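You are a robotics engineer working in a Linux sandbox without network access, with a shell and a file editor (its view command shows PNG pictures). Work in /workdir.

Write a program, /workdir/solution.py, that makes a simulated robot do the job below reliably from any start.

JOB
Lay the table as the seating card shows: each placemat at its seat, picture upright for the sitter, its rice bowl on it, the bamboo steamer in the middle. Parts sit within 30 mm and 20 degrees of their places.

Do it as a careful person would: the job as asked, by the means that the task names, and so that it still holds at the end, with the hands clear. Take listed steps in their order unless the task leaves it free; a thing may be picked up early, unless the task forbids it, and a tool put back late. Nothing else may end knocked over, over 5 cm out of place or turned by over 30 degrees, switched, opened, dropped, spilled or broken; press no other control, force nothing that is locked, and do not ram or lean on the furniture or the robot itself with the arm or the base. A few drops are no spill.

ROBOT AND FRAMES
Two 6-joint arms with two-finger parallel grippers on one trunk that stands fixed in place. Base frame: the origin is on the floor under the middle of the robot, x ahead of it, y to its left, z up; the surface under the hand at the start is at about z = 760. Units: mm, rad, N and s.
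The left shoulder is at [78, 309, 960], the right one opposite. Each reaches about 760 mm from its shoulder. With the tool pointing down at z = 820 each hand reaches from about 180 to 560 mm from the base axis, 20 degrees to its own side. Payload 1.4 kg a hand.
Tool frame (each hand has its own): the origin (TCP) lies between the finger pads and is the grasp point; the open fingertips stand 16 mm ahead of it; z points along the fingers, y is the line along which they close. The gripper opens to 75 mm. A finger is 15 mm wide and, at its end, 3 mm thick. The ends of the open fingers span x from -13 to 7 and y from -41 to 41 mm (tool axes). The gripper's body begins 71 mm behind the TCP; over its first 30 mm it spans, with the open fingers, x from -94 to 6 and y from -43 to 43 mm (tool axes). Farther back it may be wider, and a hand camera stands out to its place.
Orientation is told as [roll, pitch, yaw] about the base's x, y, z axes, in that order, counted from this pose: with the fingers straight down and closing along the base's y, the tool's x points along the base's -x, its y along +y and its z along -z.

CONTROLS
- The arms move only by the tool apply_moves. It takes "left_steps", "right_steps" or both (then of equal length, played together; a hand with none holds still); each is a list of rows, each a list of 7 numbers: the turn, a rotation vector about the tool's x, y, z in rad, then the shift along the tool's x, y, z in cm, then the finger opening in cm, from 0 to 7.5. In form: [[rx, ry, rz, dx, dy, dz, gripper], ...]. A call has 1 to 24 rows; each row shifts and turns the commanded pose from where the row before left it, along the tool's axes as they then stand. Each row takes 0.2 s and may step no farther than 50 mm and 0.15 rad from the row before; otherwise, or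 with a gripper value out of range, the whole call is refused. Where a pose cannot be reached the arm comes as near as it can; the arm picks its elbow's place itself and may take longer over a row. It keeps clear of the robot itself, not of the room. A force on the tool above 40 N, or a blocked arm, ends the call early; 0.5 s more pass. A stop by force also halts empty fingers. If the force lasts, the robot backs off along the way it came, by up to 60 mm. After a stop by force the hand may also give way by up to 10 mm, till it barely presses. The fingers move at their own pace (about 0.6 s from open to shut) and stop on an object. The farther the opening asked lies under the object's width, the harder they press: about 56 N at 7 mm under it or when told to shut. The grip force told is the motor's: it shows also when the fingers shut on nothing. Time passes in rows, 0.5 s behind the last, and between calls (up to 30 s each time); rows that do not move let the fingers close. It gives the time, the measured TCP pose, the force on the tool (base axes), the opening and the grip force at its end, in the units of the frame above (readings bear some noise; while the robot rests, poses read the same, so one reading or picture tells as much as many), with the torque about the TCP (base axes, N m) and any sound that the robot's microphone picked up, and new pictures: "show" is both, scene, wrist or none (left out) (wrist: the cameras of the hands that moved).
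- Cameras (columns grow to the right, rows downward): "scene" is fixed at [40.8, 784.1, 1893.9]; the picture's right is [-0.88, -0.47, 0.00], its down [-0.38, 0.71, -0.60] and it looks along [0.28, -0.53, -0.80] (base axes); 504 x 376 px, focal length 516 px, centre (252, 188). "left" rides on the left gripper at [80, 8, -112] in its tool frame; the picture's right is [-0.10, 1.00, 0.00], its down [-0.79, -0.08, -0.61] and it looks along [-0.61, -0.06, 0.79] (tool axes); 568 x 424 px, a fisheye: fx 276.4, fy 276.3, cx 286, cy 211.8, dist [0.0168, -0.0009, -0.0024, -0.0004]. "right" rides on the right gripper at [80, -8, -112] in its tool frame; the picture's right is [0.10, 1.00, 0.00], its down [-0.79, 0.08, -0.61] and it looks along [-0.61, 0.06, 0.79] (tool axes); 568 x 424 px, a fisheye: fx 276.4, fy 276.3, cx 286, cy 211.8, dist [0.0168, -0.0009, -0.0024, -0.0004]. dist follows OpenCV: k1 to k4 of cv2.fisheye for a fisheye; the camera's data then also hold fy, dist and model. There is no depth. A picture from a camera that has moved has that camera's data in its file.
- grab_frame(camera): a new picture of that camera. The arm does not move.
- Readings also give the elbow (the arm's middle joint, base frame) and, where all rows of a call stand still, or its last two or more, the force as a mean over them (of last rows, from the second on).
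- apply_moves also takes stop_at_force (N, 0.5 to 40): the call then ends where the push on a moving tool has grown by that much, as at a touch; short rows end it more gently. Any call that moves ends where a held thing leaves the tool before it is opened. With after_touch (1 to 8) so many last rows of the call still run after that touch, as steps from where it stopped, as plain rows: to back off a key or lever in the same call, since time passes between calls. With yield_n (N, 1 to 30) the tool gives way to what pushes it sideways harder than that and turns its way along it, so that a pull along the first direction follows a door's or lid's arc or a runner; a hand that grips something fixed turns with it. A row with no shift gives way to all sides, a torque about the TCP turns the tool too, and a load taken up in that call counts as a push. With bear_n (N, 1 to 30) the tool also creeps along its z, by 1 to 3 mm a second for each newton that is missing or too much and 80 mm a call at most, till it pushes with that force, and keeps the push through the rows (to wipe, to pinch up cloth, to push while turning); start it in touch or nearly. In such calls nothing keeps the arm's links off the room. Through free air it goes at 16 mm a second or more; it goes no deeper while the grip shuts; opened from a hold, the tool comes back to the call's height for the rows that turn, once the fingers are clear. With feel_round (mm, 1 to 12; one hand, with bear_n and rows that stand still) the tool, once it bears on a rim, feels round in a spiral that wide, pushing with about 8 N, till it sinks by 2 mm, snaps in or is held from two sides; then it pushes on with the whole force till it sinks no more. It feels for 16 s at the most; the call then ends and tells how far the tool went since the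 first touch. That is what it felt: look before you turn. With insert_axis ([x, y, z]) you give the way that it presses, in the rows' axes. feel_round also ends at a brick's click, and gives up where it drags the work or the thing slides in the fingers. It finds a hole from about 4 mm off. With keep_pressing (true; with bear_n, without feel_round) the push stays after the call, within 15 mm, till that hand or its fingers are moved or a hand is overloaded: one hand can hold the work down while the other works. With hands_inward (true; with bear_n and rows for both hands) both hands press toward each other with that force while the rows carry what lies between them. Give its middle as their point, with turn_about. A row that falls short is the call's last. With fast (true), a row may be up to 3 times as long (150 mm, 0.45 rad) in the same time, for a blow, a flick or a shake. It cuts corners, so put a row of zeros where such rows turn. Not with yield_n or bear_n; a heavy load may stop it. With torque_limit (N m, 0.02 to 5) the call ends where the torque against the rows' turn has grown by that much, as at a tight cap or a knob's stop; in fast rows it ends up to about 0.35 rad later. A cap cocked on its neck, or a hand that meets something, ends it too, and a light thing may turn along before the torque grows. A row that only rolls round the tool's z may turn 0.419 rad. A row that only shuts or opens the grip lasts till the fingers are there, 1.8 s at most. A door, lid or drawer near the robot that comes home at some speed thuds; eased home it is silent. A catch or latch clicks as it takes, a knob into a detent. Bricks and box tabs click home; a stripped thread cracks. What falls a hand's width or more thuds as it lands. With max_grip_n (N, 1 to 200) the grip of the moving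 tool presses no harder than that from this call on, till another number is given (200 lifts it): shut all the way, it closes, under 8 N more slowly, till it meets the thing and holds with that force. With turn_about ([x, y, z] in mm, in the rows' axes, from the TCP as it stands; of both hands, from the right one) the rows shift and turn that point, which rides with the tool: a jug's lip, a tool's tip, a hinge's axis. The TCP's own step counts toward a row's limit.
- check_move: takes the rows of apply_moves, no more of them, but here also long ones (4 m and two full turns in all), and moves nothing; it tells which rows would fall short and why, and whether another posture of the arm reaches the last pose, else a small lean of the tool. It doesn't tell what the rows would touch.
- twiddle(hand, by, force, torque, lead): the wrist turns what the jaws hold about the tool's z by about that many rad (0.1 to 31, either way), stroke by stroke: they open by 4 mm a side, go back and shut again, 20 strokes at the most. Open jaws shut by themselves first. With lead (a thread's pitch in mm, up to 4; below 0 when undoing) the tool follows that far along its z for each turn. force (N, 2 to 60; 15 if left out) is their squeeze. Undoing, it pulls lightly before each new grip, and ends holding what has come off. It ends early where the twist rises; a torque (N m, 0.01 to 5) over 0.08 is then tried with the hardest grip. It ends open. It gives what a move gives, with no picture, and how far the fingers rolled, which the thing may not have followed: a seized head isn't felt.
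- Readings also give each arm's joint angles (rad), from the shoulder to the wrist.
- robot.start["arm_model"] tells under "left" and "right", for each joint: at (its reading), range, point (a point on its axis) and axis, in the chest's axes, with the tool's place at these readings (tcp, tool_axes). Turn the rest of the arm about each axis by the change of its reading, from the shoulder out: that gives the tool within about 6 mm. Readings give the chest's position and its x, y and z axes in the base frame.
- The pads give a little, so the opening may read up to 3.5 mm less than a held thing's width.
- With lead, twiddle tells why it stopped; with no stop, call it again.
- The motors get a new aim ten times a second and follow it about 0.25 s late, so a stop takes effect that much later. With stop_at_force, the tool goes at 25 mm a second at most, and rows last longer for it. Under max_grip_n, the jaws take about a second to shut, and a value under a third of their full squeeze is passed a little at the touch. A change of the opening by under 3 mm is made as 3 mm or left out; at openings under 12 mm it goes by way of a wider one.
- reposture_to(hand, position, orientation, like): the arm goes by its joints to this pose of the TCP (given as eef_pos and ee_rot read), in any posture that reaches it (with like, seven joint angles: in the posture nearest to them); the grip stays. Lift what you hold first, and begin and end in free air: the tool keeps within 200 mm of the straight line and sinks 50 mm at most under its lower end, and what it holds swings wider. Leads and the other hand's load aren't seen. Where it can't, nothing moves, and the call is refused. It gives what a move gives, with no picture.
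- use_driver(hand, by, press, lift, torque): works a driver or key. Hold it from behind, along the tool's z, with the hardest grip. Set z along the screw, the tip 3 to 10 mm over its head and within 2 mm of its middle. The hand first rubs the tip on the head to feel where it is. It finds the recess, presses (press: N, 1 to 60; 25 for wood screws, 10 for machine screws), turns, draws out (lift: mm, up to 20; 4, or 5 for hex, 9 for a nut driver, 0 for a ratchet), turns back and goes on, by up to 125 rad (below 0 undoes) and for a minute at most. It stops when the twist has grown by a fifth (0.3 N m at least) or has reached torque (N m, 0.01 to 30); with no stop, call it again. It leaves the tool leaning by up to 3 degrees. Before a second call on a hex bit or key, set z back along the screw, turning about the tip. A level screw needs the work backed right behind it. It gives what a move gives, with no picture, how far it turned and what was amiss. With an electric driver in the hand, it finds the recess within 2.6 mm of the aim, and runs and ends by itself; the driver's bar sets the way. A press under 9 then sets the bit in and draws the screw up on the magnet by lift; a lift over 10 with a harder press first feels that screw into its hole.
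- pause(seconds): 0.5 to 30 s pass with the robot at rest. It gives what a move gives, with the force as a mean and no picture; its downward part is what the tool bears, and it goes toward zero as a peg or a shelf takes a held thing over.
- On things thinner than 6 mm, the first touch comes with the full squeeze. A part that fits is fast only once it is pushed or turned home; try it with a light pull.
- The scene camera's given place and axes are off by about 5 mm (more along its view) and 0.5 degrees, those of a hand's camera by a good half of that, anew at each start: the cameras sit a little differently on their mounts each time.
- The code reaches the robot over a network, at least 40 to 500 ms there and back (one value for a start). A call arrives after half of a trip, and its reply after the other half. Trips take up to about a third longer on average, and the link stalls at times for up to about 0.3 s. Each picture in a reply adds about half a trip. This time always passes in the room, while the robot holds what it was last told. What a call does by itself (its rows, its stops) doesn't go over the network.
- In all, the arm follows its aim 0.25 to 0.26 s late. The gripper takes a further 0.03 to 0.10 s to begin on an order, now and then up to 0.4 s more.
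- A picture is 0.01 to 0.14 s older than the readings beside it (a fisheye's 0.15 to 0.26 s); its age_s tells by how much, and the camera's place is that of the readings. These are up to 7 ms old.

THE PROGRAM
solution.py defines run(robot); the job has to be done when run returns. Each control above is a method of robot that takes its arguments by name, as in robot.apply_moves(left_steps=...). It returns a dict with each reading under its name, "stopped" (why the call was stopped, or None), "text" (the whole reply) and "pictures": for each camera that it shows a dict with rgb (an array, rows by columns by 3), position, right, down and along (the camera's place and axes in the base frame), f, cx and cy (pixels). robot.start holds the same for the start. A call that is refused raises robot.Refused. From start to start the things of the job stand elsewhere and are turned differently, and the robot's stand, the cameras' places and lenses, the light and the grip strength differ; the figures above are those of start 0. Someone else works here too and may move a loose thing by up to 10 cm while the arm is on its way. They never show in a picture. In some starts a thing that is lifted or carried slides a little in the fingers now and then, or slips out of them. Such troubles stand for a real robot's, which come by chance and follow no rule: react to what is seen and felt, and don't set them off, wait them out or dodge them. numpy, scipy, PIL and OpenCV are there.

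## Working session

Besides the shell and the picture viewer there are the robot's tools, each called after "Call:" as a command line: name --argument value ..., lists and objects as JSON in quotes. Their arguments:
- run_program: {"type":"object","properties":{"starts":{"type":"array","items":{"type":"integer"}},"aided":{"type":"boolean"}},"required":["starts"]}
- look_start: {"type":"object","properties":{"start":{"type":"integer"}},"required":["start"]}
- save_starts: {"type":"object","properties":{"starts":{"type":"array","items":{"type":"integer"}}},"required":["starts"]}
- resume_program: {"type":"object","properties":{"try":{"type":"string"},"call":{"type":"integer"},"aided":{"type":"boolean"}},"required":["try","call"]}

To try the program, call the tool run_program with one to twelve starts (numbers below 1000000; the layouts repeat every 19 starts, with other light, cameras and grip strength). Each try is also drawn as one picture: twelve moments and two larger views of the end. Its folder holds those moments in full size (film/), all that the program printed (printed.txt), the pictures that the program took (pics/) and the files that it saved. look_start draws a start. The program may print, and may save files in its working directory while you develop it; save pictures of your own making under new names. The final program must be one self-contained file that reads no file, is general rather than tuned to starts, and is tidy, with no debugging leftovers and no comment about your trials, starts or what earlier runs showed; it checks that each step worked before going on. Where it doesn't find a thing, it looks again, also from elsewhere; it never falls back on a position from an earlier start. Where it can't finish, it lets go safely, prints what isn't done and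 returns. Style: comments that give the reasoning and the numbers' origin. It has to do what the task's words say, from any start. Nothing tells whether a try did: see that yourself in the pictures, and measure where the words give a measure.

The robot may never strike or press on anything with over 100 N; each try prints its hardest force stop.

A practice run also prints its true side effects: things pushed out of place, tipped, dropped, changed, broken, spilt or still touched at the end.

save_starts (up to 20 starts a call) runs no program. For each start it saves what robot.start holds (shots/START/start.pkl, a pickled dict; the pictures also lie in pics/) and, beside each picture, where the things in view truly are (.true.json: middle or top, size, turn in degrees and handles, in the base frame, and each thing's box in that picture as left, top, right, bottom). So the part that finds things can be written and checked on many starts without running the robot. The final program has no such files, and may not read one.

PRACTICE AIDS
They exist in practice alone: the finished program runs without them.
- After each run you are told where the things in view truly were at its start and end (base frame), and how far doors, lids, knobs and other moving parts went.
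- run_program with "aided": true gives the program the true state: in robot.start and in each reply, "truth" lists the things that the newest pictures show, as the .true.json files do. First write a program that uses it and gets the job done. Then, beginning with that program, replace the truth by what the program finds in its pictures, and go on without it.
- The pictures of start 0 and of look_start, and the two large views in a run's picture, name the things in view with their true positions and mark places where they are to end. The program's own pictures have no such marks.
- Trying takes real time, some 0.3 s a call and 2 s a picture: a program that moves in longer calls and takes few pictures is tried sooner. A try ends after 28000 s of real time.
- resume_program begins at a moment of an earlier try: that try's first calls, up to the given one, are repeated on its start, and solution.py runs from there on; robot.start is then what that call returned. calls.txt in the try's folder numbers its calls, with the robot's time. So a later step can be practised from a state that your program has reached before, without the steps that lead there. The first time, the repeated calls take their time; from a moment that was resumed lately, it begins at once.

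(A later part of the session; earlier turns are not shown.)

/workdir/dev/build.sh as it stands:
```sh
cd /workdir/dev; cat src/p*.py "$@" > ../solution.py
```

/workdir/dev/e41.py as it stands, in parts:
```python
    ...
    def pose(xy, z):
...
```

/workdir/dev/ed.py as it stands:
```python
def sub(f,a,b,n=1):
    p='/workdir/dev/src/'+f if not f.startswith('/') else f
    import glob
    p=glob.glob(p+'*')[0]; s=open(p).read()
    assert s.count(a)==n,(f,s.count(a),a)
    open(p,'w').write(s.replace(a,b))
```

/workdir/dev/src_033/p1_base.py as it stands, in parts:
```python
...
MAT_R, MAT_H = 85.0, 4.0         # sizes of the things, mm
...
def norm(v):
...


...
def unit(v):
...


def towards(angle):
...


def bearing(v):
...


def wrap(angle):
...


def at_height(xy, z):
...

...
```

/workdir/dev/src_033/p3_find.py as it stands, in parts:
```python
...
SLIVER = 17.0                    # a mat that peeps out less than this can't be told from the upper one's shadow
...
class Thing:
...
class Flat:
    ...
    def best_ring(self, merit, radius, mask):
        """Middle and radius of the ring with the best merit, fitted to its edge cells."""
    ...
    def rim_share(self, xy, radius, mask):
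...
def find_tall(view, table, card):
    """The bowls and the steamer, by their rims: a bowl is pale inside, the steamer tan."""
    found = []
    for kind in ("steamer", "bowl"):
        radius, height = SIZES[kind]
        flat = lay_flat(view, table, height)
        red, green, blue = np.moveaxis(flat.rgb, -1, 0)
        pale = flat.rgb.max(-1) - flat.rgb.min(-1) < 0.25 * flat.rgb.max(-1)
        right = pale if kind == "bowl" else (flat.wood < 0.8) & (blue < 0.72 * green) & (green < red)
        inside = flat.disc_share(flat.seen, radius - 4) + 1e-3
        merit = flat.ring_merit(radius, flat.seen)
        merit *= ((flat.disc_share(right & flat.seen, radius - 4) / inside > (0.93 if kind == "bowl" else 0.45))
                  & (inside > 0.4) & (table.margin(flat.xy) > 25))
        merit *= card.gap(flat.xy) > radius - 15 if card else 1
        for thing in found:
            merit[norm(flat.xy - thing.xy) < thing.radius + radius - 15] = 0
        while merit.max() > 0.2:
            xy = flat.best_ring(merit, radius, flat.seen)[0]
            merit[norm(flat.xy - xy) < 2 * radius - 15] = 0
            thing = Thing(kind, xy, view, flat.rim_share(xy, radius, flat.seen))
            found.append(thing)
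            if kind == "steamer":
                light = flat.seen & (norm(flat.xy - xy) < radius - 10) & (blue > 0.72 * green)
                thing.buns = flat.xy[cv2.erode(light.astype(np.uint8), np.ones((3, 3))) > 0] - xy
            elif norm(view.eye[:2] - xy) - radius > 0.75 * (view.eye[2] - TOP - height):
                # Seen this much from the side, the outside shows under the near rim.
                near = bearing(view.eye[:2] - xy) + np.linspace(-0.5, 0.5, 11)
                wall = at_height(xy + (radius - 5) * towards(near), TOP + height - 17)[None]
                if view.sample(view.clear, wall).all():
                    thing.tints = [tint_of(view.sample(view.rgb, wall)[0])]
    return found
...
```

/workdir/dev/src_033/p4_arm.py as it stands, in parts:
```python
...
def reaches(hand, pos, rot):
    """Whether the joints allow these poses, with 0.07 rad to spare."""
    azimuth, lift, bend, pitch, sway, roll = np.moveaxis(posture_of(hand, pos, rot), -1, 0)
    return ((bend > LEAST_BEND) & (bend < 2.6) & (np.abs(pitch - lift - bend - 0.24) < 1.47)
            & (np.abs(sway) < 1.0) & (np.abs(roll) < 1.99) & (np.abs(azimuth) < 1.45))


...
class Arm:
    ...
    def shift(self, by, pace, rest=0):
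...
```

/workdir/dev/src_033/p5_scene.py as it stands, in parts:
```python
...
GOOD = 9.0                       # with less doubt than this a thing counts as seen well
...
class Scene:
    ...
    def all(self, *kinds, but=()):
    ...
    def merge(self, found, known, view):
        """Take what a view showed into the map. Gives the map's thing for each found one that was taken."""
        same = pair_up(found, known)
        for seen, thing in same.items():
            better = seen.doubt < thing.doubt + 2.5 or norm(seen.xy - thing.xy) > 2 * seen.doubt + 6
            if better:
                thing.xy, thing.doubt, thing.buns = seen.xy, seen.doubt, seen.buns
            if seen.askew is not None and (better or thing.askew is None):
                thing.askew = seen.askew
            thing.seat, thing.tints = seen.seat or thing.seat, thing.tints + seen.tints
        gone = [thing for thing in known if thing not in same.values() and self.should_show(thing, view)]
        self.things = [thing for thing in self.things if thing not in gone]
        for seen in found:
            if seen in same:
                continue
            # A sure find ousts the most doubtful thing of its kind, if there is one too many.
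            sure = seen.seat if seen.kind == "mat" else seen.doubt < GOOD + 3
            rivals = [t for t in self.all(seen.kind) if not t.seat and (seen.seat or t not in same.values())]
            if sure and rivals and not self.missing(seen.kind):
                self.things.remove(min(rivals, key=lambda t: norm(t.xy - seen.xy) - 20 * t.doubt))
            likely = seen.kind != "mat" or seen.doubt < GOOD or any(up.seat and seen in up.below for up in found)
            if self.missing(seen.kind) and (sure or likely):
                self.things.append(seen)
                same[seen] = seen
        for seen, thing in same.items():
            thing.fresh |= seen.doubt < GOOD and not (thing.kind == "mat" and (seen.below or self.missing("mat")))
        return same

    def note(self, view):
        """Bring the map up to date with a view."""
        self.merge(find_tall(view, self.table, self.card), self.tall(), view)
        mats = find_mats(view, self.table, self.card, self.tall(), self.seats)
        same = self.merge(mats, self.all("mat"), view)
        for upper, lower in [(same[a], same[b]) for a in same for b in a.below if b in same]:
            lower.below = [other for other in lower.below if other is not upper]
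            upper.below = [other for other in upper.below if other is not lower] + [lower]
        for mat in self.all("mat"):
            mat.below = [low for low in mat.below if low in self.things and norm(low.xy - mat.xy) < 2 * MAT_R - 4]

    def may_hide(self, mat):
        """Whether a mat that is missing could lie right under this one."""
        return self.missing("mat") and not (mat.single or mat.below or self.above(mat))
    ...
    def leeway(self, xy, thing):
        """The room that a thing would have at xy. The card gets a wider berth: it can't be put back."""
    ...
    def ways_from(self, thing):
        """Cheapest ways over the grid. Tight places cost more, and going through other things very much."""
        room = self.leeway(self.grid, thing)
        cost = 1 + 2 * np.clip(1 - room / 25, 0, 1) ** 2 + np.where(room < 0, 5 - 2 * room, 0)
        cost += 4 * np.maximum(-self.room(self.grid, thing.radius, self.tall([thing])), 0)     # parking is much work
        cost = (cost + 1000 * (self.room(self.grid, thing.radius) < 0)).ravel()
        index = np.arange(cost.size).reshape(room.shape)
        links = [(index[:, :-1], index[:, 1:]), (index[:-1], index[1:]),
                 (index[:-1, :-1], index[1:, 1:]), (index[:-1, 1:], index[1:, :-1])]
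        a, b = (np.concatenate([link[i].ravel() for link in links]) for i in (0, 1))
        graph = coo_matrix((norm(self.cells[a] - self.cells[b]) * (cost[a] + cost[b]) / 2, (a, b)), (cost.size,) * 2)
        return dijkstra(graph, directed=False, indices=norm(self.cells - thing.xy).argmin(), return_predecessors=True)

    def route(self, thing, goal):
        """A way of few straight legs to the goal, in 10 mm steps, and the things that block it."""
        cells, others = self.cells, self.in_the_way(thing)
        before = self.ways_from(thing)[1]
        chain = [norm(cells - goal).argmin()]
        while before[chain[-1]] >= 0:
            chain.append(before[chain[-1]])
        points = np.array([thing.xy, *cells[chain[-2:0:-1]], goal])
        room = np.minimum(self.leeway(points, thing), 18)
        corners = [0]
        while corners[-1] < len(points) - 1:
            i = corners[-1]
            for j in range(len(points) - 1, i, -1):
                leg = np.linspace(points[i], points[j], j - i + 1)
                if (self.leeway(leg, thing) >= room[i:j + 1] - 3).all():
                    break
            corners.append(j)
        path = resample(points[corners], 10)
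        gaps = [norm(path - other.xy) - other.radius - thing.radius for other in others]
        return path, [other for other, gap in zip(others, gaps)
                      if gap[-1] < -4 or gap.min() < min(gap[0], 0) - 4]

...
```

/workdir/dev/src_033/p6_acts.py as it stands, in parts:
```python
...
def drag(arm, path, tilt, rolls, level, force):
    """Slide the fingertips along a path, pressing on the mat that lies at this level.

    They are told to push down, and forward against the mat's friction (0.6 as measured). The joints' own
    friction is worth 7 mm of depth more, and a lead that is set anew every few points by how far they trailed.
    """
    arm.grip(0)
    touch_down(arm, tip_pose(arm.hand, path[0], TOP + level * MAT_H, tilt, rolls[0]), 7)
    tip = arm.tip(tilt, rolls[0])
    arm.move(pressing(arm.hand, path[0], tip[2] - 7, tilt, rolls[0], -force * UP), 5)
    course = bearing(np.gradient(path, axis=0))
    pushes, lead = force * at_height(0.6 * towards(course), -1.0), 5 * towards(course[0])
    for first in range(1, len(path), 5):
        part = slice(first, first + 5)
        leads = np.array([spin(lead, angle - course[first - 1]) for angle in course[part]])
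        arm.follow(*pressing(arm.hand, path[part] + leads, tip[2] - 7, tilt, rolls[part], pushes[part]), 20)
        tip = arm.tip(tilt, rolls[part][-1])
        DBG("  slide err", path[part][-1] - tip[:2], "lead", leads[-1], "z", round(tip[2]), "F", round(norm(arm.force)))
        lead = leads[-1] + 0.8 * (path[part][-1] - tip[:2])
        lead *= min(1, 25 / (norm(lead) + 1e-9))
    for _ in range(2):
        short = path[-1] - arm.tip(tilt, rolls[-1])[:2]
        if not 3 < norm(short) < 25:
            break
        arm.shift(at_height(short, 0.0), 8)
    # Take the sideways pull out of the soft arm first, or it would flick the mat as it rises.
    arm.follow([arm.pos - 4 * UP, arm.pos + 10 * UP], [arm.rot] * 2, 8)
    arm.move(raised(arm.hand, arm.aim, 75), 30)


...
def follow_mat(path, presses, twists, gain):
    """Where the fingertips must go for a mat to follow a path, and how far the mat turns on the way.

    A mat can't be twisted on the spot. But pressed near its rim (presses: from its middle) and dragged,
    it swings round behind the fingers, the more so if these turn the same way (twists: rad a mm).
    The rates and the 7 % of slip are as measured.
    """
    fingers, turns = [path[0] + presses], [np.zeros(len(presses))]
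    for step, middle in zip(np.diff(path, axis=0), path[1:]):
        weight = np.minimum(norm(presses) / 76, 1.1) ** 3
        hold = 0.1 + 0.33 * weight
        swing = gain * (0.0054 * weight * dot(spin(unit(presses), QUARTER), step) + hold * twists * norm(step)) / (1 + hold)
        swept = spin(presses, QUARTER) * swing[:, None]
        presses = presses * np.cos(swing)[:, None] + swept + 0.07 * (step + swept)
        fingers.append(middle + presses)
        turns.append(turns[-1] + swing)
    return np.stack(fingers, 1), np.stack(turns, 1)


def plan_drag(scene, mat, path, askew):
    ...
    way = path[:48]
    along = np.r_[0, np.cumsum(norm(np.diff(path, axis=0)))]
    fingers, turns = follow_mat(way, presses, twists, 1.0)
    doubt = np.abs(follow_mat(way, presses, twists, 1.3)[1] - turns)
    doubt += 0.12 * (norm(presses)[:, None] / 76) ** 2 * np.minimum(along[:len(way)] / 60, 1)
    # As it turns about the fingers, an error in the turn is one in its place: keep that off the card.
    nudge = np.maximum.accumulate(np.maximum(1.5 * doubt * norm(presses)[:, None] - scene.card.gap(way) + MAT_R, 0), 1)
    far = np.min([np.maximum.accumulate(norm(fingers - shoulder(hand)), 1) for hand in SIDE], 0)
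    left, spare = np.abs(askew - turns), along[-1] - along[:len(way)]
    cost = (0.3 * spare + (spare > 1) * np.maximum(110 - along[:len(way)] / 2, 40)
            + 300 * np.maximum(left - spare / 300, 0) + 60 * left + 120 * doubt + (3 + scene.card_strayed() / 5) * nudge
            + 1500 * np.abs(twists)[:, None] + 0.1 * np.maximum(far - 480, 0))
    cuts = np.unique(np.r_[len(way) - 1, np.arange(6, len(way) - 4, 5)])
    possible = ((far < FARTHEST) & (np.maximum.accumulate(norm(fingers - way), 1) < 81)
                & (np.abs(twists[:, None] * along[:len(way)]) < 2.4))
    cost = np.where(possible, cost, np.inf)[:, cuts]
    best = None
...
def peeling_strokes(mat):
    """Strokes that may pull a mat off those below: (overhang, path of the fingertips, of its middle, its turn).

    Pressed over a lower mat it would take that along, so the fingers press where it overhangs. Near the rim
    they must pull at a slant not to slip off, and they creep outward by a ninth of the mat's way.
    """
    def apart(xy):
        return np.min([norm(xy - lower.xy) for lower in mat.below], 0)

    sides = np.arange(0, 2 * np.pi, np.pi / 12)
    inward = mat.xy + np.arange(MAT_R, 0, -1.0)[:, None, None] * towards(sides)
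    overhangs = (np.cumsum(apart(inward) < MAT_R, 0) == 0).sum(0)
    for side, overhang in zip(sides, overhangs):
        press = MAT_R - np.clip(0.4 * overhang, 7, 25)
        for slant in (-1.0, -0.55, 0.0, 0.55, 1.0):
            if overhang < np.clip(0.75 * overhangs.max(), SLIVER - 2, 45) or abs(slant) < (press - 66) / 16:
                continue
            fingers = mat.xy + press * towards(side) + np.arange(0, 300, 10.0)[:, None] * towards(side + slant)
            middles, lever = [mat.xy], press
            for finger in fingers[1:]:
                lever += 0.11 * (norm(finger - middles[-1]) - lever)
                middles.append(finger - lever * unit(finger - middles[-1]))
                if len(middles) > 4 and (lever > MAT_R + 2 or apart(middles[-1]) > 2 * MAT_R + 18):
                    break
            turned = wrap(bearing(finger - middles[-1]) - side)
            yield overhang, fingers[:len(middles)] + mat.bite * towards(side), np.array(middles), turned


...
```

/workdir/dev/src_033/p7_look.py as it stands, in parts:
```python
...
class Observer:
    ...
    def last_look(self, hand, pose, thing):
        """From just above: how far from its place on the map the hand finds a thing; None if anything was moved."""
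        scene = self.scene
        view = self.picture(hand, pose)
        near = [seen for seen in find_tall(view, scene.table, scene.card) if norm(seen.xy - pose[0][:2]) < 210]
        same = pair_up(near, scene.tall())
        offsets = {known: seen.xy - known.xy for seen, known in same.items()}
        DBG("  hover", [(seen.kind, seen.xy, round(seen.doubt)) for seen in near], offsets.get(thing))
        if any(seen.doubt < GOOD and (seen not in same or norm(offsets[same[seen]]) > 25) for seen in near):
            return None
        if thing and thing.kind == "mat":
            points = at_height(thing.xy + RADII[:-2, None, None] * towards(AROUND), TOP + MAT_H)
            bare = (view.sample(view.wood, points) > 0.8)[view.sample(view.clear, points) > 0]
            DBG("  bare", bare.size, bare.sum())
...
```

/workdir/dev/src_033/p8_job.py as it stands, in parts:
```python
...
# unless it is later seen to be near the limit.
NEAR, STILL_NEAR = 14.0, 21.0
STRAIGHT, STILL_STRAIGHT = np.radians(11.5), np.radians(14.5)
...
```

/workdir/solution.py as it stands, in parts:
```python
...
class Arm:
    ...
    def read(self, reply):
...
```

```bash
cd /workdir/dev; cat > e_50.py <<'EOF'
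from ed import sub
sub('p3','''        right = pale if kind == "bowl" else (flat.wood < 0.8) & (blue < 0.72 * green) & (green < red)
''','''        # The steamer's tan is half as light as the wood, a yellow mat lighter than it.
        dark = red < 0.9 * np.median(np.append(red[flat.seen & (flat.wood > 0.8)], 0))
        right = pale if kind == "bowl" else (flat.wood < 0.8) & (blue < 0.72 * green) & (green < red) & dark
''')
sub('p3','(0.93 if kind == "bowl" else 0.45)','(0.93 if kind == "bowl" else 0.4)')
sub('p3','''            xy = flat.best_ring(merit, radius, flat.seen)[0]
            merit[norm(flat.xy - xy) < 2 * radius - 15] = 0
            thing = Thing(kind, xy, view, flat.rim_share(xy, radius, flat.seen))
            found.append(thing)
            if kind == "steamer":
''','''            xy, faint = flat.best_ring(merit, radius, flat.seen)[0], merit.max() < 0.27
            merit[norm(flat.xy - xy) < 2 * radius - 15] = 0
            thing = Thing(kind, xy, view, flat.rim_share(xy, radius, flat.seen))
            found.append(thing)
            if kind == "steamer":
                thing.doubt += 15 * faint        # that may be the ring of its foot
''')
sub('p7','''        near = [seen for seen in find_tall(view, scene.table, scene.card) if norm(seen.xy - pose[0][:2]) < 210]
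''','''        near = [seen for seen in find_tall(view, scene.table, scene.card)
                if norm(seen.xy - pose[0][:2]) < 210 and seen.doubt < GOOD + 4]
''')
sub('p5','''            likely = seen.kind != "mat" or seen.doubt < GOOD or any(up.seat and seen in up.below for up in found)
''','''            likely = seen.kind != "mat" or seen.doubt < GOOD or any(up.seat and seen in up.below for up in found)
            likely &= all(norm(seen.xy - other.xy) > 50 for other in self.all("steamer"))     # as wide as a mat
''')
sub('p5','''        for mat in self.all("mat"):
            mat.below = [low''','''        for mat in self.all("mat"):
            if not mat.seat and any(norm(mat.xy - other.xy) < SLIVER - 2 for other in self.all("mat", but=[mat])):
                self.things.remove(mat)
        for mat in self.all("mat"):
            mat.below = [low''')
sub('p5','np.clip(1 - room / 25, 0, 1)','np.clip(1 - room / 35, 0, 1)')
sub('p5','np.minimum(self.leeway(points, thing), 18)','np.minimum(self.leeway(points, thing), 28)')
sub('p6','The rates and the 7 % of slip are as measured.','The rates and the 1 % of slip are as measured.')
sub('p6','0.07 * (step + swept)','0.01 * (step + swept)')
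sub('p6','left, spare = np.abs(askew - turns), along','left, spare = np.maximum(np.abs(askew - turns) - 0.04, 0), along')
sub('p6','''        if not 3 < norm(short) < 25:
            break
        arm.shift(at_height(short, 0.0), 8)
''','''        if not 3 < norm(short) < 40:
            break
        arm.shift(at_height(unit(short) * min(norm(short), 15), 0.0), 8)
''')
sub('p6','''    Pressed over a lower mat it would take that along, so the fingers press where it overhangs. Near the rim
    they must pull at a slant not to slip off, and they creep outward by a ninth of the mat's way.
''','''    Pressed over a lower mat it would take that along, so the fingers press where it overhangs, and keep off the
    lower ones. Near the rim they must pull at a slant not to slip off; the mat then tips and swings round like
    a trailer. They creep outward by a twentieth of their way.
''')
sub('p6','''            middles, lever = [mat.xy], press
            for finger in fingers[1:]:
                lever += 0.11 * (norm(finger - middles[-1]) - lever)
                middles.append(finger - lever * unit(finger - middles[-1]))
                if len(middles) > 4 and (lever > MAT_R + 2 or apart(middles[-1]) > 2 * MAT_R + 18):
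                    break
            turned = wrap(bearing(finger - middles[-1]) - side)
            yield overhang, fingers[:len(middles)] + mat.bite * towards(side), np.array(middles), turned
''','''            middles, lever, turned = [mat.xy], press, 0.0
            for finger in fingers[1:]:
                turned += np.interp(press, (62, 75), (0.25, 1.0)) * np.sin(slant - turned) * 10 / lever
                lever += 0.5
                middles.append(finger - lever * towards(side + turned))
                if len(middles) > 4 and (lever > MAT_R or apart(middles[-1]) > 2 * MAT_R + 18):
                    break
            fingers = fingers[:len(middles)]
            if apart(fingers).min() > min(apart(fingers[0]), MAT_R + 25) - 2:
                yield overhang, fingers + mat.bite * towards(side), np.array(middles), turned
''')
sub('p4','(np.abs(roll) < 1.99)','(np.abs(roll) < 1.82)')
sub('p4','''            short = [float(mm) for mm in re.findall(r"short by ([\\d.]+) mm", reply["text"])]
''','''            short = [float(mm) + 150 * float(rad)
                     for mm, rad in re.findall(r"short by ([\\d.]+) mm and ([\\d.]+) rad", reply["text"])]
''')
sub('p8','NEAR, STILL_NEAR = 14.0, 21.0','NEAR, STILL_NEAR = 12.0, 19.0')
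EOF
python3 e_50.py; cat mockall.sh; time sh mockall.sh
```

```text
cd /workdir/dev; (OMP_NUM_THREADS=1 timeout 550 python3 mock.py 0 1 2 3 4 5 6 7 8 9 > /tmp/m1.txt 2>&1 & OMP_NUM_THREADS=1 timeout 550 python3 mock.py 10 11 12 13 14 15 16 17 18 > /tmp/m2.txt 2>&1; wait); cat /tmp/m1.txt /tmp/m2.txt
0 26 kkkpMppdppdddddddTddcccccc ok cardgap [65, 8] 2s
1 28 kkkKKpMppdppdddddTddddcccccc ok cardgap [-17, 126] 3s
2 25 kkkppMpdppdddSdddddcccccc ok cardgap [-3, 60] 2s
3 27 kkkKKpMppdppdddSdTdddcccccc ok cardgap [120, -6] 2s
4 28 kkkKKpMppdppdddSddddddcccccc ok cardgap [-23, 133] 3s
5 28 kkkKKpMppdSMpdddSTddTdcccccc ok cardgap [54, -12] 5s
6 26 kkkpppddmdTdMppdddddcccccc ok cardgap [28, 28] 3s
7 25 HkkpMppdppdddSdddddcccccc ok cardgap [28, 28] 2s
8 27 kkkKKpppddmddMppdddddcccccc ok cardgap [80, -6] 3s
9 28 kkkpMMppddpdddSSSdddddcccccc ok cardgap [28, 28] 3s
10 25 kkkpMMppddpdddSddddcccccc ok cardgap [52, -1] 2s
11 30 kkkpppddmdTdMppdSSddddddcccccc ok cardgap [28, 28] 4s
12 27 kkkKKpMppdppdddSdddddcccccc ok cardgap [-11, 54] 3s
13 28 kkkpMppdddpppSddddddddCccccc ok cardgap [28, 28] 3s
14 27 kkkpMMppddpdddSSdSdddcccccc ok cardgap [28, 28] 3s
15 26 kkkKKpMppdppdddSddddcccccc ok cardgap [56, -11] 2s
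16 27 kkkKKpMppdppdddSdddddcccccc ok cardgap [124, -8] 2s
17 28 kkkpMMppddppddddSdddddcccccc ok cardgap [28, 28] 2s
18 27 HkkKpppddmdTdMppdddddcccccc ok cardgap [96, 0] 3s
real	0m29.067s
user	0m53.469s
sys	0m0.247s
```

```bash
cd /workdir; sh dev/build.sh logtail.py; python3 -c "import ast;ast.parse(open('solution.py').read())"
```

```text
(no output)
```

Call:
run_program --starts '[21,25,27,28,29,30,32,33,34,36,37,23]' --aided true

```text
start 21: the program ran to its end; ended at 1406 s after 779 calls; force stops 1, the hardest at 40 N; side effects: none; picture: runs/034_start21/film.png
truly, at the start (base frame, mm): cat placemat middle [505.0, -114.0, 762.0], turned -18.0 degrees; rice bowl middle [320.0, 211.0, 789.0], turned -109.0 degrees; rabbit placemat middle [527.0, 75.0, 766.0], turned -148.0 degrees; rice bowl middle [353.0, 378.0, 789.0], turned 166.0 degrees; pink bear placemat middle [536.0, 77.0, 762.0], turned 97.0 degrees; rice bowl middle [546.0, 325.0, 789.0], turned -88.0 degrees; brown bear placemat middle [484.0, -35.0, 770.0], turned -156.0 degrees; rice bowl middle [376.0, -467.0, 789.0], turned -16.0 degrees; dog placemat middle [524.0, -98.0, 766.0], turned 57.0 degrees; rice bowl middle [313.0, -235.0, 789.0], turned -7.0 degrees; bamboo steamer middle [589.0, -389.0, 786.0], turned -50.0 degrees
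truly, at the end (base frame, mm): cat placemat middle [330.0, -41.0, 762.0], turned -84.0 degrees; rice bowl middle [322.0, -40.0, 793.0], turned -154.0 degrees; rabbit placemat middle [529.0, 485.0, 762.0], turned -169.0 degrees; rice bowl middle [531.0, 485.0, 793.0], turned 178.0 degrees; pink bear placemat middle [701.0, 280.0, 762.0], turned 102.0 degrees; rice bowl middle [693.0, 278.0, 793.0], turned -16.0 degrees; brown bear placemat middle [729.0, -278.0, 762.0], turned 97.0 degrees; rice bowl middle [725.0, -287.0, 793.0], turned -7.0 degrees; dog placemat middle [586.0, -513.0, 762.0], turned 0.0 degrees; rice bowl middle [576.0, -510.0, 793.0], turned -4.0 degrees; bamboo steamer middle [559.0, -31.0, 786.0], turned -90.0 degrees
Could not peel a mat off: right arm: stopped in row 5 (right hand): the force on the tool passed its limit at 40 N (the readings are from after the stop); the commanded pose is now the measured one
The table is laid.
steps 43 time 1406 looks 131 cpu 120

start 25: the program ran to its end; ended at 1258 s after 721 calls; force stops 0; side effects: none; picture: runs/034_start25/film.png
truly, at the start (base frame, mm): cat placemat middle [438.0, -56.0, 762.0], turned -39.0 degrees; rice bowl middle [249.0, 155.0, 789.0], turned -92.0 degrees; rabbit placemat middle [526.0, 113.0, 766.0], turned -169.0 degrees; rice bowl middle [266.0, 394.0, 789.0], turned -84.0 degrees; pink bear placemat middle [535.0, 112.0, 762.0], turned 76.0 degrees; rice bowl middle [440.0, 333.0, 789.0], turned -20.0 degrees; brown bear placemat middle [446.0, 26.0, 770.0], turned -177.0 degrees; rice bowl middle [305.0, -460.0, 789.0], turned -143.0 degrees; dog placemat middle [461.0, -47.0, 766.0], turned 36.0 degrees; rice bowl middle [322.0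, -248.0, 789.0], turned -88.0 degrees; bamboo steamer middle [541.0, -379.0, 786.0], turned -119.0 degrees; seating card middle [723.0, 32.0, 874.0], turned -89.0 degrees
truly, at the end (base frame, mm): cat placemat middle [277.0, -21.0, 762.0], turned -80.0 degrees; rice bowl middle [286.0, -23.0, 793.0], turned -55.0 degrees; rabbit placemat middle [487.0, 483.0, 762.0], turned -175.0 degrees; rice bowl middle [492.0, 489.0, 793.0], turned -114.0 degrees; pink bear placemat middle [652.0, 274.0, 762.0], turned 89.0 degrees; rice bowl middle [650.0, 267.0, 793.0], turned 124.0 degrees; brown bear placemat middle [672.0, -291.0, 762.0], turned 95.0 degrees; rice bowl middle [678.0, -299.0, 793.0], turned -11.0 degrees; dog placemat middle [530.0, -508.0, 762.0], turned 4.0 degrees; rice bowl middle [520.0, -518.0, 793.0], turned -130.0 degrees; bamboo steamer middle [502.0, -17.0, 786.0], turned -23.0 degrees
The table is laid.
steps 39 time 1258 looks 122 cpu 110

start 27: the program ran to its end; ended at 953 s after 576 calls; force stops 0; side effects: none; picture: runs/034_start27/film.png
truly, at the start (base frame, mm): cat placemat middle [453.0, -28.0, 762.0], turned -39.0 degrees; rice bowl middle [276.0, 197.0, 789.0], turned 53.0 degrees; rabbit placemat middle [540.0, 142.0, 766.0], turned -169.0 degrees; rice bowl middle [278.0, 382.0, 789.0], turned 54.0 degrees; pink bear placemat middle [549.0, 141.0, 762.0], turned 76.0 degrees; rice bowl middle [494.0, 363.0, 789.0], turned -4.0 degrees; brown bear placemat middle [460.0, 54.0, 770.0], turned -177.0 degrees; rice bowl middle [313.0, -473.0, 789.0], turned 118.0 degrees; dog placemat middle [476.0, -19.0, 766.0], turned 36.0 degrees; rice bowl middle [287.0, -245.0, 789.0], turned 115.0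 degrees; bamboo steamer middle [550.0, -336.0, 786.0], turned 130.0 degrees
truly, at the end (base frame, mm): cat placemat middle [282.0, 25.0, 762.0], turned -81.0 degrees; rice bowl middle [275.0, 19.0, 793.0], turned 44.0 degrees; rabbit placemat middle [482.0, 540.0, 762.0], turned -169.0 degrees; rice bowl middle [483.0, 543.0, 793.0], turned 88.0 degrees; pink bear placemat middle [650.0, 332.0, 762.0], turned 90.0 degrees; rice bowl middle [642.0, 334.0, 793.0], turned -105.0 degrees; brown bear placemat middle [672.0, -231.0, 762.0], turned 93.0 degrees; rice bowl middle [682.0, -228.0, 793.0], turned 36.0 degrees; dog placemat middle [538.0, -462.0, 762.0], turned 3.0 degrees; rice bowl middle [538.0, -467.0, 793.0], turned 9.0 degrees; bamboo steamer middle [501.0, 36.0, 786.0], turned 39.0 degrees
Could not drag a mat to its seat: left arm: out of reach
A move through the air was cut short: left arm: out of reach
Could not set a steamer in its place: right arm: out of reach
The table is laid.
steps 33 time 953 looks 98 cpu 90

start 28: the program ran to its end; ended at 1206 s after 634 calls; force stops 0; side effects: none; picture: runs/034_start28/film.png
truly, at the start (base frame, mm): cat placemat middle [489.0, -97.0, 762.0], turned -20.0 degrees; rice bowl middle [249.0, 236.0, 789.0], turned -160.0 degrees; rabbit placemat middle [517.0, 92.0, 766.0], turned -150.0 degrees; rice bowl middle [244.0, 468.0, 789.0], turned 135.0 degrees; pink bear placemat middle [526.0, 94.0, 762.0], turned 95.0 degrees; rice bowl middle [505.0, 392.0, 789.0], turned -101.0 degrees; brown bear placemat middle [470.0, -17.0, 770.0], turned -158.0 degrees; rice bowl middle [334.0, -442.0, 789.0], turned 169.0 degrees; dog placemat middle [508.0, -81.0, 766.0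], turned 55.0 degrees; rice bowl middle [255.0, -241.0, 789.0], turned 79.0 degrees; bamboo steamer middle [520.0, -315.0, 786.0], turned 179.0 degrees
truly, at the end (base frame, mm): cat placemat middle [271.0, 19.0, 762.0], turned -84.0 degrees; rice bowl middle [264.0, 17.0, 793.0], turned -168.0 degrees; rabbit placemat middle [484.0, 531.0, 762.0], turned -177.0 degrees; rice bowl middle [486.0, 539.0, 793.0], turned 110.0 degrees; pink bear placemat middle [649.0, 331.0, 762.0], turned 97.0 degrees; rice bowl middle [652.0, 330.0, 793.0], turned -10.0 degrees; brown bear placemat middle [679.0, -241.0, 762.0], turned 95.0 degrees; rice bowl middle [678.0, -245.0, 793.0], turned 142.0 degrees; dog placemat middle [541.0, -453.0, 762.0], turned 5.0 degrees; rice bowl middle [532.0, -463.0, 793.0], turned 62.0 degrees; bamboo steamer middle [510.0, 29.0, 786.0], turned 165.0 degrees
Did not set a bowl in its place: something is not where it was seen
The table is laid.
steps 36 time 1206 looks 100 cpu 96

start 29: the program ran to its end; ended at 1011 s after 611 calls; force stops 0; side effects: none; picture: runs/034_start29/film.png
truly, at the start (base frame, mm): cat placemat middle [504.0, -110.0, 762.0], turned -20.0 degrees; rice bowl middle [267.0, 176.0, 789.0], turned -82.0 degrees; rabbit placemat middle [532.0, 79.0, 766.0], turned -150.0 degrees; rice bowl middle [266.0, 371.0, 789.0], turned -37.0 degrees; pink bear placemat middle [541.0, 81.0, 762.0], turned 95.0 degrees; rice bowl middle [494.0, 301.0, 789.0], turned -95.0 degrees; brown bear placemat middle [485.0, -30.0, 770.0], turned -158.0 degrees; rice bowl middle [264.0, -513.0, 789.0], turned -104.0 degrees; dog placemat middle [523.0, -94.0, 766.0], turned 55.0 degrees; rice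 bowl middle [270.0, -301.0, 789.0], turned 121.0 degrees; bamboo steamer middle [512.0, -362.0, 786.0], turned 144.0 degrees; seating card middle [749.0, -31.0, 874.0], turned -87.0 degrees
truly, at the end (base frame, mm): cat placemat middle [276.0, -23.0, 762.0], turned -80.0 degrees; rice bowl middle [272.0, -31.0, 793.0], turned -97.0 degrees; rabbit placemat middle [481.0, 488.0, 762.0], turned -172.0 degrees; rice bowl middle [483.0, 485.0, 793.0], turned -14.0 degrees; pink bear placemat middle [643.0, 268.0, 762.0], turned 88.0 degrees; rice bowl middle [641.0, 265.0, 793.0], turned -175.0 degrees; brown bear placemat middle [676.0, -297.0, 762.0], turned 89.0 degrees; rice bowl middle [673.0, -296.0, 793.0], turned -176.0 degrees; dog placemat middle [533.0, -507.0, 762.0], turned 3.0 degrees; rice bowl middle [532.0, -511.0, 793.0], turned 124.0 degrees; bamboo steamer middle [496.0, -18.0, 786.0], turned 71.0 degrees
The table is laid.
steps 33 time 1011 looks 100 cpu 92

start 30: the program ran to its end; ended at 1191 s after 622 calls; force stops 0; side effects: none; picture: runs/034_start30/film.png
truly, at the start (base frame, mm): cat placemat middle [445.0, -45.0, 762.0], turned -48.0 degrees; rice bowl middle [241.0, 168.0, 789.0], turned -86.0 degrees; rabbit placemat middle [558.0, 109.0, 766.0], turned -178.0 degrees; rice bowl middle [284.0, 408.0, 789.0], turned -71.0 degrees; pink bear placemat middle [567.0, 106.0, 762.0], turned 67.0 degrees; rice bowl middle [477.0, 332.0, 789.0], turned -49.0 degrees; brown bear placemat middle [465.0, 35.0, 770.0], turned 174.0 degrees; rice bowl middle [280.0, -462.0, 789.0], turned -145.0 degrees; dog placemat middle [469.0, -40.0, 766.0], turned 27.0 degrees; rice bowl middle [251.0, -249.0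, 789.0], turned -123.0 degrees; bamboo steamer middle [503.0, -383.0, 786.0], turned -151.0 degrees
truly, at the end (base frame, mm): cat placemat middle [271.0, -14.0, 762.0], turned -87.0 degrees; rice bowl middle [268.0, -20.0, 793.0], turned -106.0 degrees; rabbit placemat middle [474.0, 487.0, 762.0], turned -170.0 degrees; rice bowl middle [475.0, 496.0, 793.0], turned -75.0 degrees; pink bear placemat middle [644.0, 281.0, 762.0], turned 85.0 degrees; rice bowl middle [644.0, 274.0, 793.0], turned -139.0 degrees; brown bear placemat middle [673.0, -282.0, 762.0], turned 93.0 degrees; rice bowl middle [679.0, -284.0, 793.0], turned -142.0 degrees; dog placemat middle [534.0, -513.0, 762.0], turned -4.0 degrees; rice bowl middle [542.0, -516.0, 793.0], turned -93.0 degrees; bamboo steamer middle [501.0, -10.0, 786.0], turned -79.0 degrees
Could not park a steamer: the fingers missed the steamer's rim
The table is laid.
steps 32 time 1191 looks 102 cpu 105

start 32: the program ran to its end; ended at 1091 s after 685 calls; force stops 1, the hardest at 65 N; side effects: none; picture: runs/034_start32/film.png
truly, at the start (base frame, mm): cat placemat middle [507.0, -172.0, 762.0], turned -19.0 degrees; rice bowl middle [255.0, 169.0, 789.0], turned -91.0 degrees; rabbit placemat middle [532.0, 17.0, 766.0], turned -149.0 degrees; rice bowl middle [251.0, 345.0, 789.0], turned 129.0 degrees; pink bear placemat middle [541.0, 20.0, 762.0], turned 96.0 degrees; rice bowl middle [504.0, 270.0, 789.0], turned -121.0 degrees; brown bear placemat middle [487.0, -92.0, 770.0], turned -157.0 degrees; rice bowl middle [321.0, -561.0, 789.0], turned 82.0 degrees; dog placemat middle [526.0, -156.0, 766.0], turned 56.0 degrees; rice bowl middle [317.0, -281.0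, 789.0], turned 95.0 degrees; bamboo steamer middle [552.0, -415.0, 786.0], turned -131.0 degrees
truly, at the end (base frame, mm): cat placemat middle [275.0, -64.0, 762.0], turned -80.0 degrees; rice bowl middle [276.0, -81.0, 793.0], turned -91.0 degrees; rabbit placemat middle [484.0, 430.0, 762.0], turned 176.0 degrees; rice bowl middle [481.0, 424.0, 793.0], turned 115.0 degrees; pink bear placemat middle [644.0, 231.0, 762.0], turned 97.0 degrees; rice bowl middle [647.0, 219.0, 793.0], turned -112.0 degrees; brown bear placemat middle [675.0, -319.0, 762.0], turned 97.0 degrees; rice bowl middle [674.0, -330.0, 793.0], turned -124.0 degrees; dog placemat middle [540.0, -566.0, 762.0], turned -3.0 degrees; rice bowl middle [531.0, -556.0, 793.0], turned 113.0 degrees; bamboo steamer middle [502.0, -65.0, 786.0], turned -43.0 degrees
Could not drag a mat aside: right arm: out of reach
Could not drag a mat aside: right arm: out of reach
Could not drag a mat aside: left arm: out of reach
A move through the air was cut short: left arm: out of reach
Could not drag a mat to its seat: right arm: stopped in row 2 (right hand): the force on the tool passed its limit at 65 N (the readings are from after the stop); the commanded pose is now the measured one
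The table is laid.
steps 39 time 1091 looks 108 cpu 102

start 33: the program ran to its end; ended at 1116 s after 638 calls; force stops 0; side effects: none; picture: runs/034_start33/film.png
truly, at the start (base frame, mm): cat placemat middle [484.0, -139.0, 762.0], turned -25.0 degrees; rice bowl middle [254.0, 133.0, 789.0], turned 175.0 degrees; rabbit placemat middle [529.0, 46.0, 766.0], turned -155.0 degrees; rice bowl middle [255.0, 330.0, 789.0], turned -62.0 degrees; pink bear placemat middle [538.0, 47.0, 762.0], turned 90.0 degrees; rice bowl middle [412.0, 243.0, 789.0], turned 3.0 degrees; brown bear placemat middle [472.0, -58.0, 770.0], turned -163.0 degrees; rice bowl middle [299.0, -541.0, 789.0], turned 10.0 degrees; dog placemat middle [504.0, -125.0, 766.0], turned 50.0 degrees; rice bowl middle [272.0, -249.0, 789.0], turned -90.0 degrees; bamboo steamer middle [485.0, -401.0, 786.0], turned 177.0 degrees
truly, at the end (base frame, mm): cat placemat middle [285.0, -86.0, 762.0], turned -80.0 degrees; rice bowl middle [287.0, -83.0, 793.0], turned 160.0 degrees; rabbit placemat middle [481.0, 431.0, 762.0], turned 176.0 degrees; rice bowl middle [484.0, 437.0, 793.0], turned -41.0 degrees; pink bear placemat middle [642.0, 222.0, 762.0], turned 96.0 degrees; rice bowl middle [642.0, 218.0, 793.0], turned 66.0 degrees; brown bear placemat middle [673.0, -333.0, 762.0], turned 95.0 degrees; rice bowl middle [681.0, -330.0, 793.0], turned 142.0 degrees; dog placemat middle [534.0, -559.0, 762.0], turned 0.0 degrees; rice bowl middle [536.0, -554.0, 793.0], turned -81.0 degrees; bamboo steamer middle [509.0, -73.0, 786.0], turned 176.0 degrees
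Could not park a steamer: right arm: stopped in row 10 (right hand): the held thing left the tool; the commanded pose is now the measured one
The table is laid.
steps 36 time 1116 looks 106 cpu 100

start 34: the program ran to its end; ended at 1374 s after 723 calls; force stops 0; side effects: none; picture: runs/034_start34/film.png
truly, at the start (base frame, mm): cat placemat middle [492.0, -117.0, 762.0], turned -30.0 degrees; rice bowl middle [317.0, 156.0, 789.0], turned -7.0 degrees; rabbit placemat middle [552.0, 64.0, 766.0], turned -160.0 degrees; rice bowl middle [311.0, 320.0, 789.0], turned 96.0 degrees; pink bear placemat middle [561.0, 65.0, 762.0], turned 85.0 degrees; rice bowl middle [472.0, 262.0, 789.0], turned -93.0 degrees; brown bear placemat middle [487.0, -35.0, 770.0], turned -168.0 degrees; rice bowl middle [385.0, -467.0, 789.0], turned -89.0 degrees; dog placemat middle [513.0, -104.0, 766.0], turned 45.0 degrees; rice bowl middle [306.0, -242.0, 789.0], turned -76.0 degrees; bamboo steamer middle [567.0, -337.0, 786.0], turned 91.0 degrees
truly, at the end (base frame, mm): cat placemat middle [324.0, -27.0, 762.0], turned -93.0 degrees; rice bowl middle [333.0, -30.0, 793.0], turned -53.0 degrees; rabbit placemat middle [525.0, 478.0, 762.0], turned -176.0 degrees; rice bowl middle [527.0, 474.0, 793.0], turned 154.0 degrees; pink bear placemat middle [698.0, 271.0, 762.0], turned 97.0 degrees; rice bowl middle [696.0, 281.0, 793.0], turned -7.0 degrees; brown bear placemat middle [729.0, -292.0, 762.0], turned 98.0 degrees; rice bowl middle [724.0, -293.0, 793.0], turned -127.0 degrees; dog placemat middle [584.0, -521.0, 762.0], turned -8.0 degrees; rice bowl middle [591.0, -517.0, 793.0], turned -59.0 degrees; bamboo steamer middle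 [550.0, -14.0, 786.0], turned 4.0 degrees
Could not set a bowl in its place: the fingers met something above the bowl's rim
Did not set a steamer in its place: something is not where it was seen
The table is laid.
steps 41 time 1374 looks 116 cpu 107

start 36: the program ran to its end; ended at 1202 s after 715 calls; force stops 0; side effects: none; picture: runs/034_start36/film.png
truly, at the start (base frame, mm): cat placemat middle [531.0, -143.0, 762.0], turned -11.0 degrees; rice bowl middle [248.0, 173.0, 789.0], turned -90.0 degrees; rabbit placemat middle [528.0, 48.0, 766.0], turned -141.0 degrees; rice bowl middle [269.0, 324.0, 789.0], turned 79.0 degrees; pink bear placemat middle [536.0, 51.0, 762.0], turned 104.0 degrees; rice bowl middle [418.0, 259.0, 789.0], turned 7.0 degrees; brown bear placemat middle [499.0, -67.0, 770.0], turned -149.0 degrees; rice bowl middle [244.0, -537.0, 789.0], turned 145.0 degrees; dog placemat middle [547.0, -124.0, 766.0], turned 64.0 degrees; rice bowl middle [278.0, -263.0, 789.0], turned -171.0 degrees; bamboo steamer middle [536.0, -434.0, 786.0], turned -153.0 degrees
truly, at the end (base frame, mm): cat placemat middle [278.0, -75.0, 762.0], turned -80.0 degrees; rice bowl middle [278.0, -71.0, 793.0], turned -108.0 degrees; rabbit placemat middle [481.0, 436.0, 762.0], turned -169.0 degrees; rice bowl middle [482.0, 425.0, 793.0], turned 64.0 degrees; pink bear placemat middle [654.0, 234.0, 762.0], turned 89.0 degrees; rice bowl middle [653.0, 234.0, 793.0], turned 60.0 degrees; brown bear placemat middle [678.0, -341.0, 762.0], turned 86.0 degrees; rice bowl middle [668.0, -345.0, 793.0], turned 1.0 degrees; dog placemat middle [533.0, -566.0, 762.0], turned 1.0 degrees; rice bowl middle [535.0, -567.0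, 793.0], turned 150.0 degrees; bamboo steamer middle [513.0, -69.0, 786.0], turned -177.0 degrees
Could not set a bowl in its place: the fingers met something above the bowl's rim
Could not set a bowl in its place: the fingers met something above the bowl's rim
The table is laid.
steps 42 time 1202 looks 113 cpu 105

start 37: the program ran to its end; ended at 936 s after 568 calls; force stops 0; side effects: none; picture: runs/034_start37/film.png
truly, at the start (base frame, mm): cat placemat middle [453.0, 18.0, 762.0], turned -41.0 degrees; rice bowl middle [257.0, 245.0, 789.0], turned 116.0 degrees; rabbit placemat middle [545.0, 185.0, 766.0], turned -171.0 degrees; rice bowl middle [281.0, 454.0, 789.0], turned -76.0 degrees; pink bear placemat middle [554.0, 184.0, 762.0], turned 74.0 degrees; rice bowl middle [481.0, 383.0, 789.0], turned -175.0 degrees; brown bear placemat middle [463.0, 99.0, 770.0], turned -179.0 degrees; rice bowl middle [318.0, -408.0, 789.0], turned -164.0 degrees; dog placemat middle [476.0, 26.0, 766.0], turned 34.0 degrees; rice bowl middle [311.0, -250.0, 789.0], turned -99.0 degrees; bamboo steamer middle [517.0, -301.0, 786.0], turned 83.0 degrees
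truly, at the end (base frame, mm): cat placemat middle [280.0, 27.0, 762.0], turned -98.0 degrees; rice bowl middle [273.0, 30.0, 793.0], turned 75.0 degrees; rabbit placemat middle [476.0, 537.0, 762.0], turned -176.0 degrees; rice bowl middle [480.0, 541.0, 793.0], turned -89.0 degrees; pink bear placemat middle [648.0, 322.0, 762.0], turned 89.0 degrees; rice bowl middle [640.0, 329.0, 793.0], turned 73.0 degrees; brown bear placemat middle [675.0, -239.0, 762.0], turned 93.0 degrees; rice bowl middle [674.0, -227.0, 793.0], turned 2.0 degrees; dog placemat middle [544.0, -468.0, 762.0], turned -6.0 degrees; rice bowl middle [545.0, -465.0, 793.0], turned -131.0 degrees; bamboo steamer middle [502.0, 32.0, 786.0], turned 42.0 degrees
The table is laid.
steps 31 time 936 looks 95 cpu 89

start 23: the program ran to its end; ended at 1265 s after 615 calls; force stops 0; side effects: none; picture: runs/034_start23/film.png
truly, at the start (base frame, mm): cat placemat middle [502.0, -114.0, 762.0], turned -27.0 degrees; rice bowl middle [295.0, 177.0, 789.0], turned 64.0 degrees; rabbit placemat middle [554.0, 69.0, 766.0], turned -157.0 degrees; rice bowl middle [317.0, 403.0, 789.0], turned -98.0 degrees; pink bear placemat middle [563.0, 70.0, 762.0], turned 88.0 degrees; rice bowl middle [505.0, 273.0, 789.0], turned 176.0 degrees; brown bear placemat middle [493.0, -33.0, 770.0], turned -165.0 degrees; rice bowl middle [352.0, -477.0, 789.0], turned -166.0 degrees; dog placemat middle [523.0, -101.0, 766.0], turned 48.0 degrees; rice bowl middle [321.0, -243.0, 789.0], turned -91.0 degrees; bamboo steamer middle [576.0, -343.0, 786.0], turned 172.0 degrees
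truly, at the end (base frame, mm): cat placemat middle [328.0, -36.0, 762.0], turned -81.0 degrees; rice bowl middle [692.0, 274.0, 793.0], turned 172.0 degrees; rabbit placemat middle [525.0, 477.0, 762.0], turned 175.0 degrees; rice bowl middle [524.0, 476.0, 793.0], turned -112.0 degrees; pink bear placemat middle [678.0, 276.0, 762.0], turned 96.0 degrees; rice bowl middle [328.0, -32.0, 793.0], turned 178.0 degrees; brown bear placemat middle [729.0, -275.0, 762.0], turned 97.0 degrees; rice bowl middle [732.0, -288.0, 793.0], turned 124.0 degrees; dog placemat middle [590.0, -511.0, 762.0], turned -1.0 degrees; rice bowl middle [589.0, -513.0, 793.0], turned -108.0 degrees; bamboo steamer middle [555.0, -24.0, 786.0], turned 131.0 degrees
Could not park a bowl: left arm: stopped in row 7 (left hand): the held thing left the tool; the commanded pose is now the measured one
Did not park a bowl: something is not where it was seen
The table is laid.
steps 36 time 1265 looks 102 cpu 97
```

```bash
cd /workdir; grep -n -B9 -A3 "HINDERED" runs/034_start32/dbg.txt | cut -c1-400
```

```text
93-STEP 10 c196 t322 drag a mat aside r brown[348 -58]a-108 to [275. -58.] turn -32 press [ 19. -72.] rho 75 move [-115.    2.] tilt 0.20 rolls [-0.  1.]
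94-  hover [] None
95-  bare 1462 0
96-  slide err [-13.  -3.] lead [-5.  0.] z 761 F 6
97-  slide err [-8. -5.] lead [-15.  -1.] z 761 F 7
98-  look#33 r brown[280 -54]a-72d[5 3]
99-STEP 11 c210 t342 drag a mat aside r brown[280 -54]a-72 to [262.  -8.] turn -19 press [-19. -72.] rho 75 move [-40.  57.] tilt 0.20 rolls [0. 1.]
100-  hover [('bowl', array([ 312., -296.]), 10)] None
101-  bare 1331 0
102:  HINDERED ['time: 352.6', "right hand out of reach, approached as far as the arm can: row 3 (row 3: the arm would meet the robot's body; short by 9.0 mm and 0.105 rad)", "right joints allow a turn about the tool's z of: [0.0, -1.396]"] [ 262. -121.  778.] [222. -78. 768.] [ 46.  20. 122. 170.   3.  40.]
103-  look#35 r brown[279 -52]a-72d[-1  2]
104-STEP 12 c220 t356 drag a mat aside r brown[279 -52]a-72 to [262.   2.] turn -16 press [-17. -62.] rho 64 move [-34.  61.] tilt 0.20 rolls [-0.  1.]
105-  hover [] None
106-  bare 1488 0
107:  HINDERED ['time: 366.9', "right hand out of reach, approached as far as the arm can: row 3 (row 3: the arm would meet the robot's body; short by 3.0 mm and 0.052 rad)", "right joints allow a turn about the tool's z of: [0.0, -1.396]"] [ 265. -108.  778.] [229. -59. 766.] [ 47.  23. 118. 170.   3.  42.]
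108-  look#37 r brown[274 -45]a-69d[-5  8]
109-STEP 13 c230 t370 drag a mat aside l brown[274 -45]a-69 to [262.   2.] turn -9 press [-13. -50.] rho 52 move [-20.  49.] tilt 0.00 rolls [-2. -1.]
110-  hover [('bowl', array([ 331., -276.]), 3)] None
111-  bare 1296 25
112:  HINDERED ['time: 387.2', "left hand out of reach, approached as far as the arm can: row 4 (row 4: the arm would meet the robot's body; short by 8.0 mm and 0.105 rad)", "left joints allow a turn about the tool's z of: [0.0, -0.349]"] [260. -93. 777.] [222. -19. 757.] [-57.  45.  83. 188.   0. -65.]
113:  HINDERED ['time: 391.9', 'left hand out of reach, approached as far as the arm can: row 11 (row 11: joint 4 at its end (1 is at the shoulder); short by 7.0 mm and 0.07 rad)', "left joints allow a turn about the tool's z of: [2.443, -1.745]"] [253. -20. 948.] [262. -24. 988.] [-59.  32.  46. 176.   2.  -4.]
114-  look#39 l brown[262  -3]d[-12  41] dog[547  29]a-117d[-6  9] bowl[ 313 -282]d[-0  9]
115-  look#40 r bowl[255 173]d[ 2 10] brown[263  -5]a-66d[ 0 -1]
116-STEP 14 c246 t401 park a bowl r bowl[ 313 -282] to [ 268. -308.]  
--
190-  hover [] None
191-  bare 1423 0
192-  slide err [-7.  2.] lead [-5.  1.] z 759 F 8
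193-  slide err [-8.  1.] lead [-11.   3.] z 758 F 5
194-  slide err [-9. -1.] lead [-17.   4.] z 759 F 8
195-  slide err [-5. -3.] lead [-24.   3.] z 760 F 8
196-  slide err [-10.  -3.] lead [-25.   1.] z 761 F 10
197-  slide err [-15.  -6.] lead [-25.  -1.] z 761 F 13
198-  slide err [-34.  -3.] lead [-25.  -4.] z 764 F 27
199:  HINDERED ['time: 635.1', "right joints allow a turn about the tool's z of: [1.396, -1.571]", 'stops so far: 1, the hardest at 65 N', 'stopped in row 2 (right hand): the force on the tool passed its limit at 65 N (the readings are from after the stop); the commanded pose is now the measured one'] [ 249. -100.  780.] [ 186. -124.  767.] [ 46.  16. 129. 177.   2.  38.]
200-  look#62 r -cat[ 249 -100] +mat[311 -67]
201-  look#63 r cat[310 -49]a-12d[-1 18]
202-STEP 23 c407 t642 drag a mat to its seat r cat[310 -49]a-12 to [274. -77.] turn -9 press [ 53. -53.] rho 75 move [-46. -36.] tilt 0.20 rolls [-0. -1.]
```

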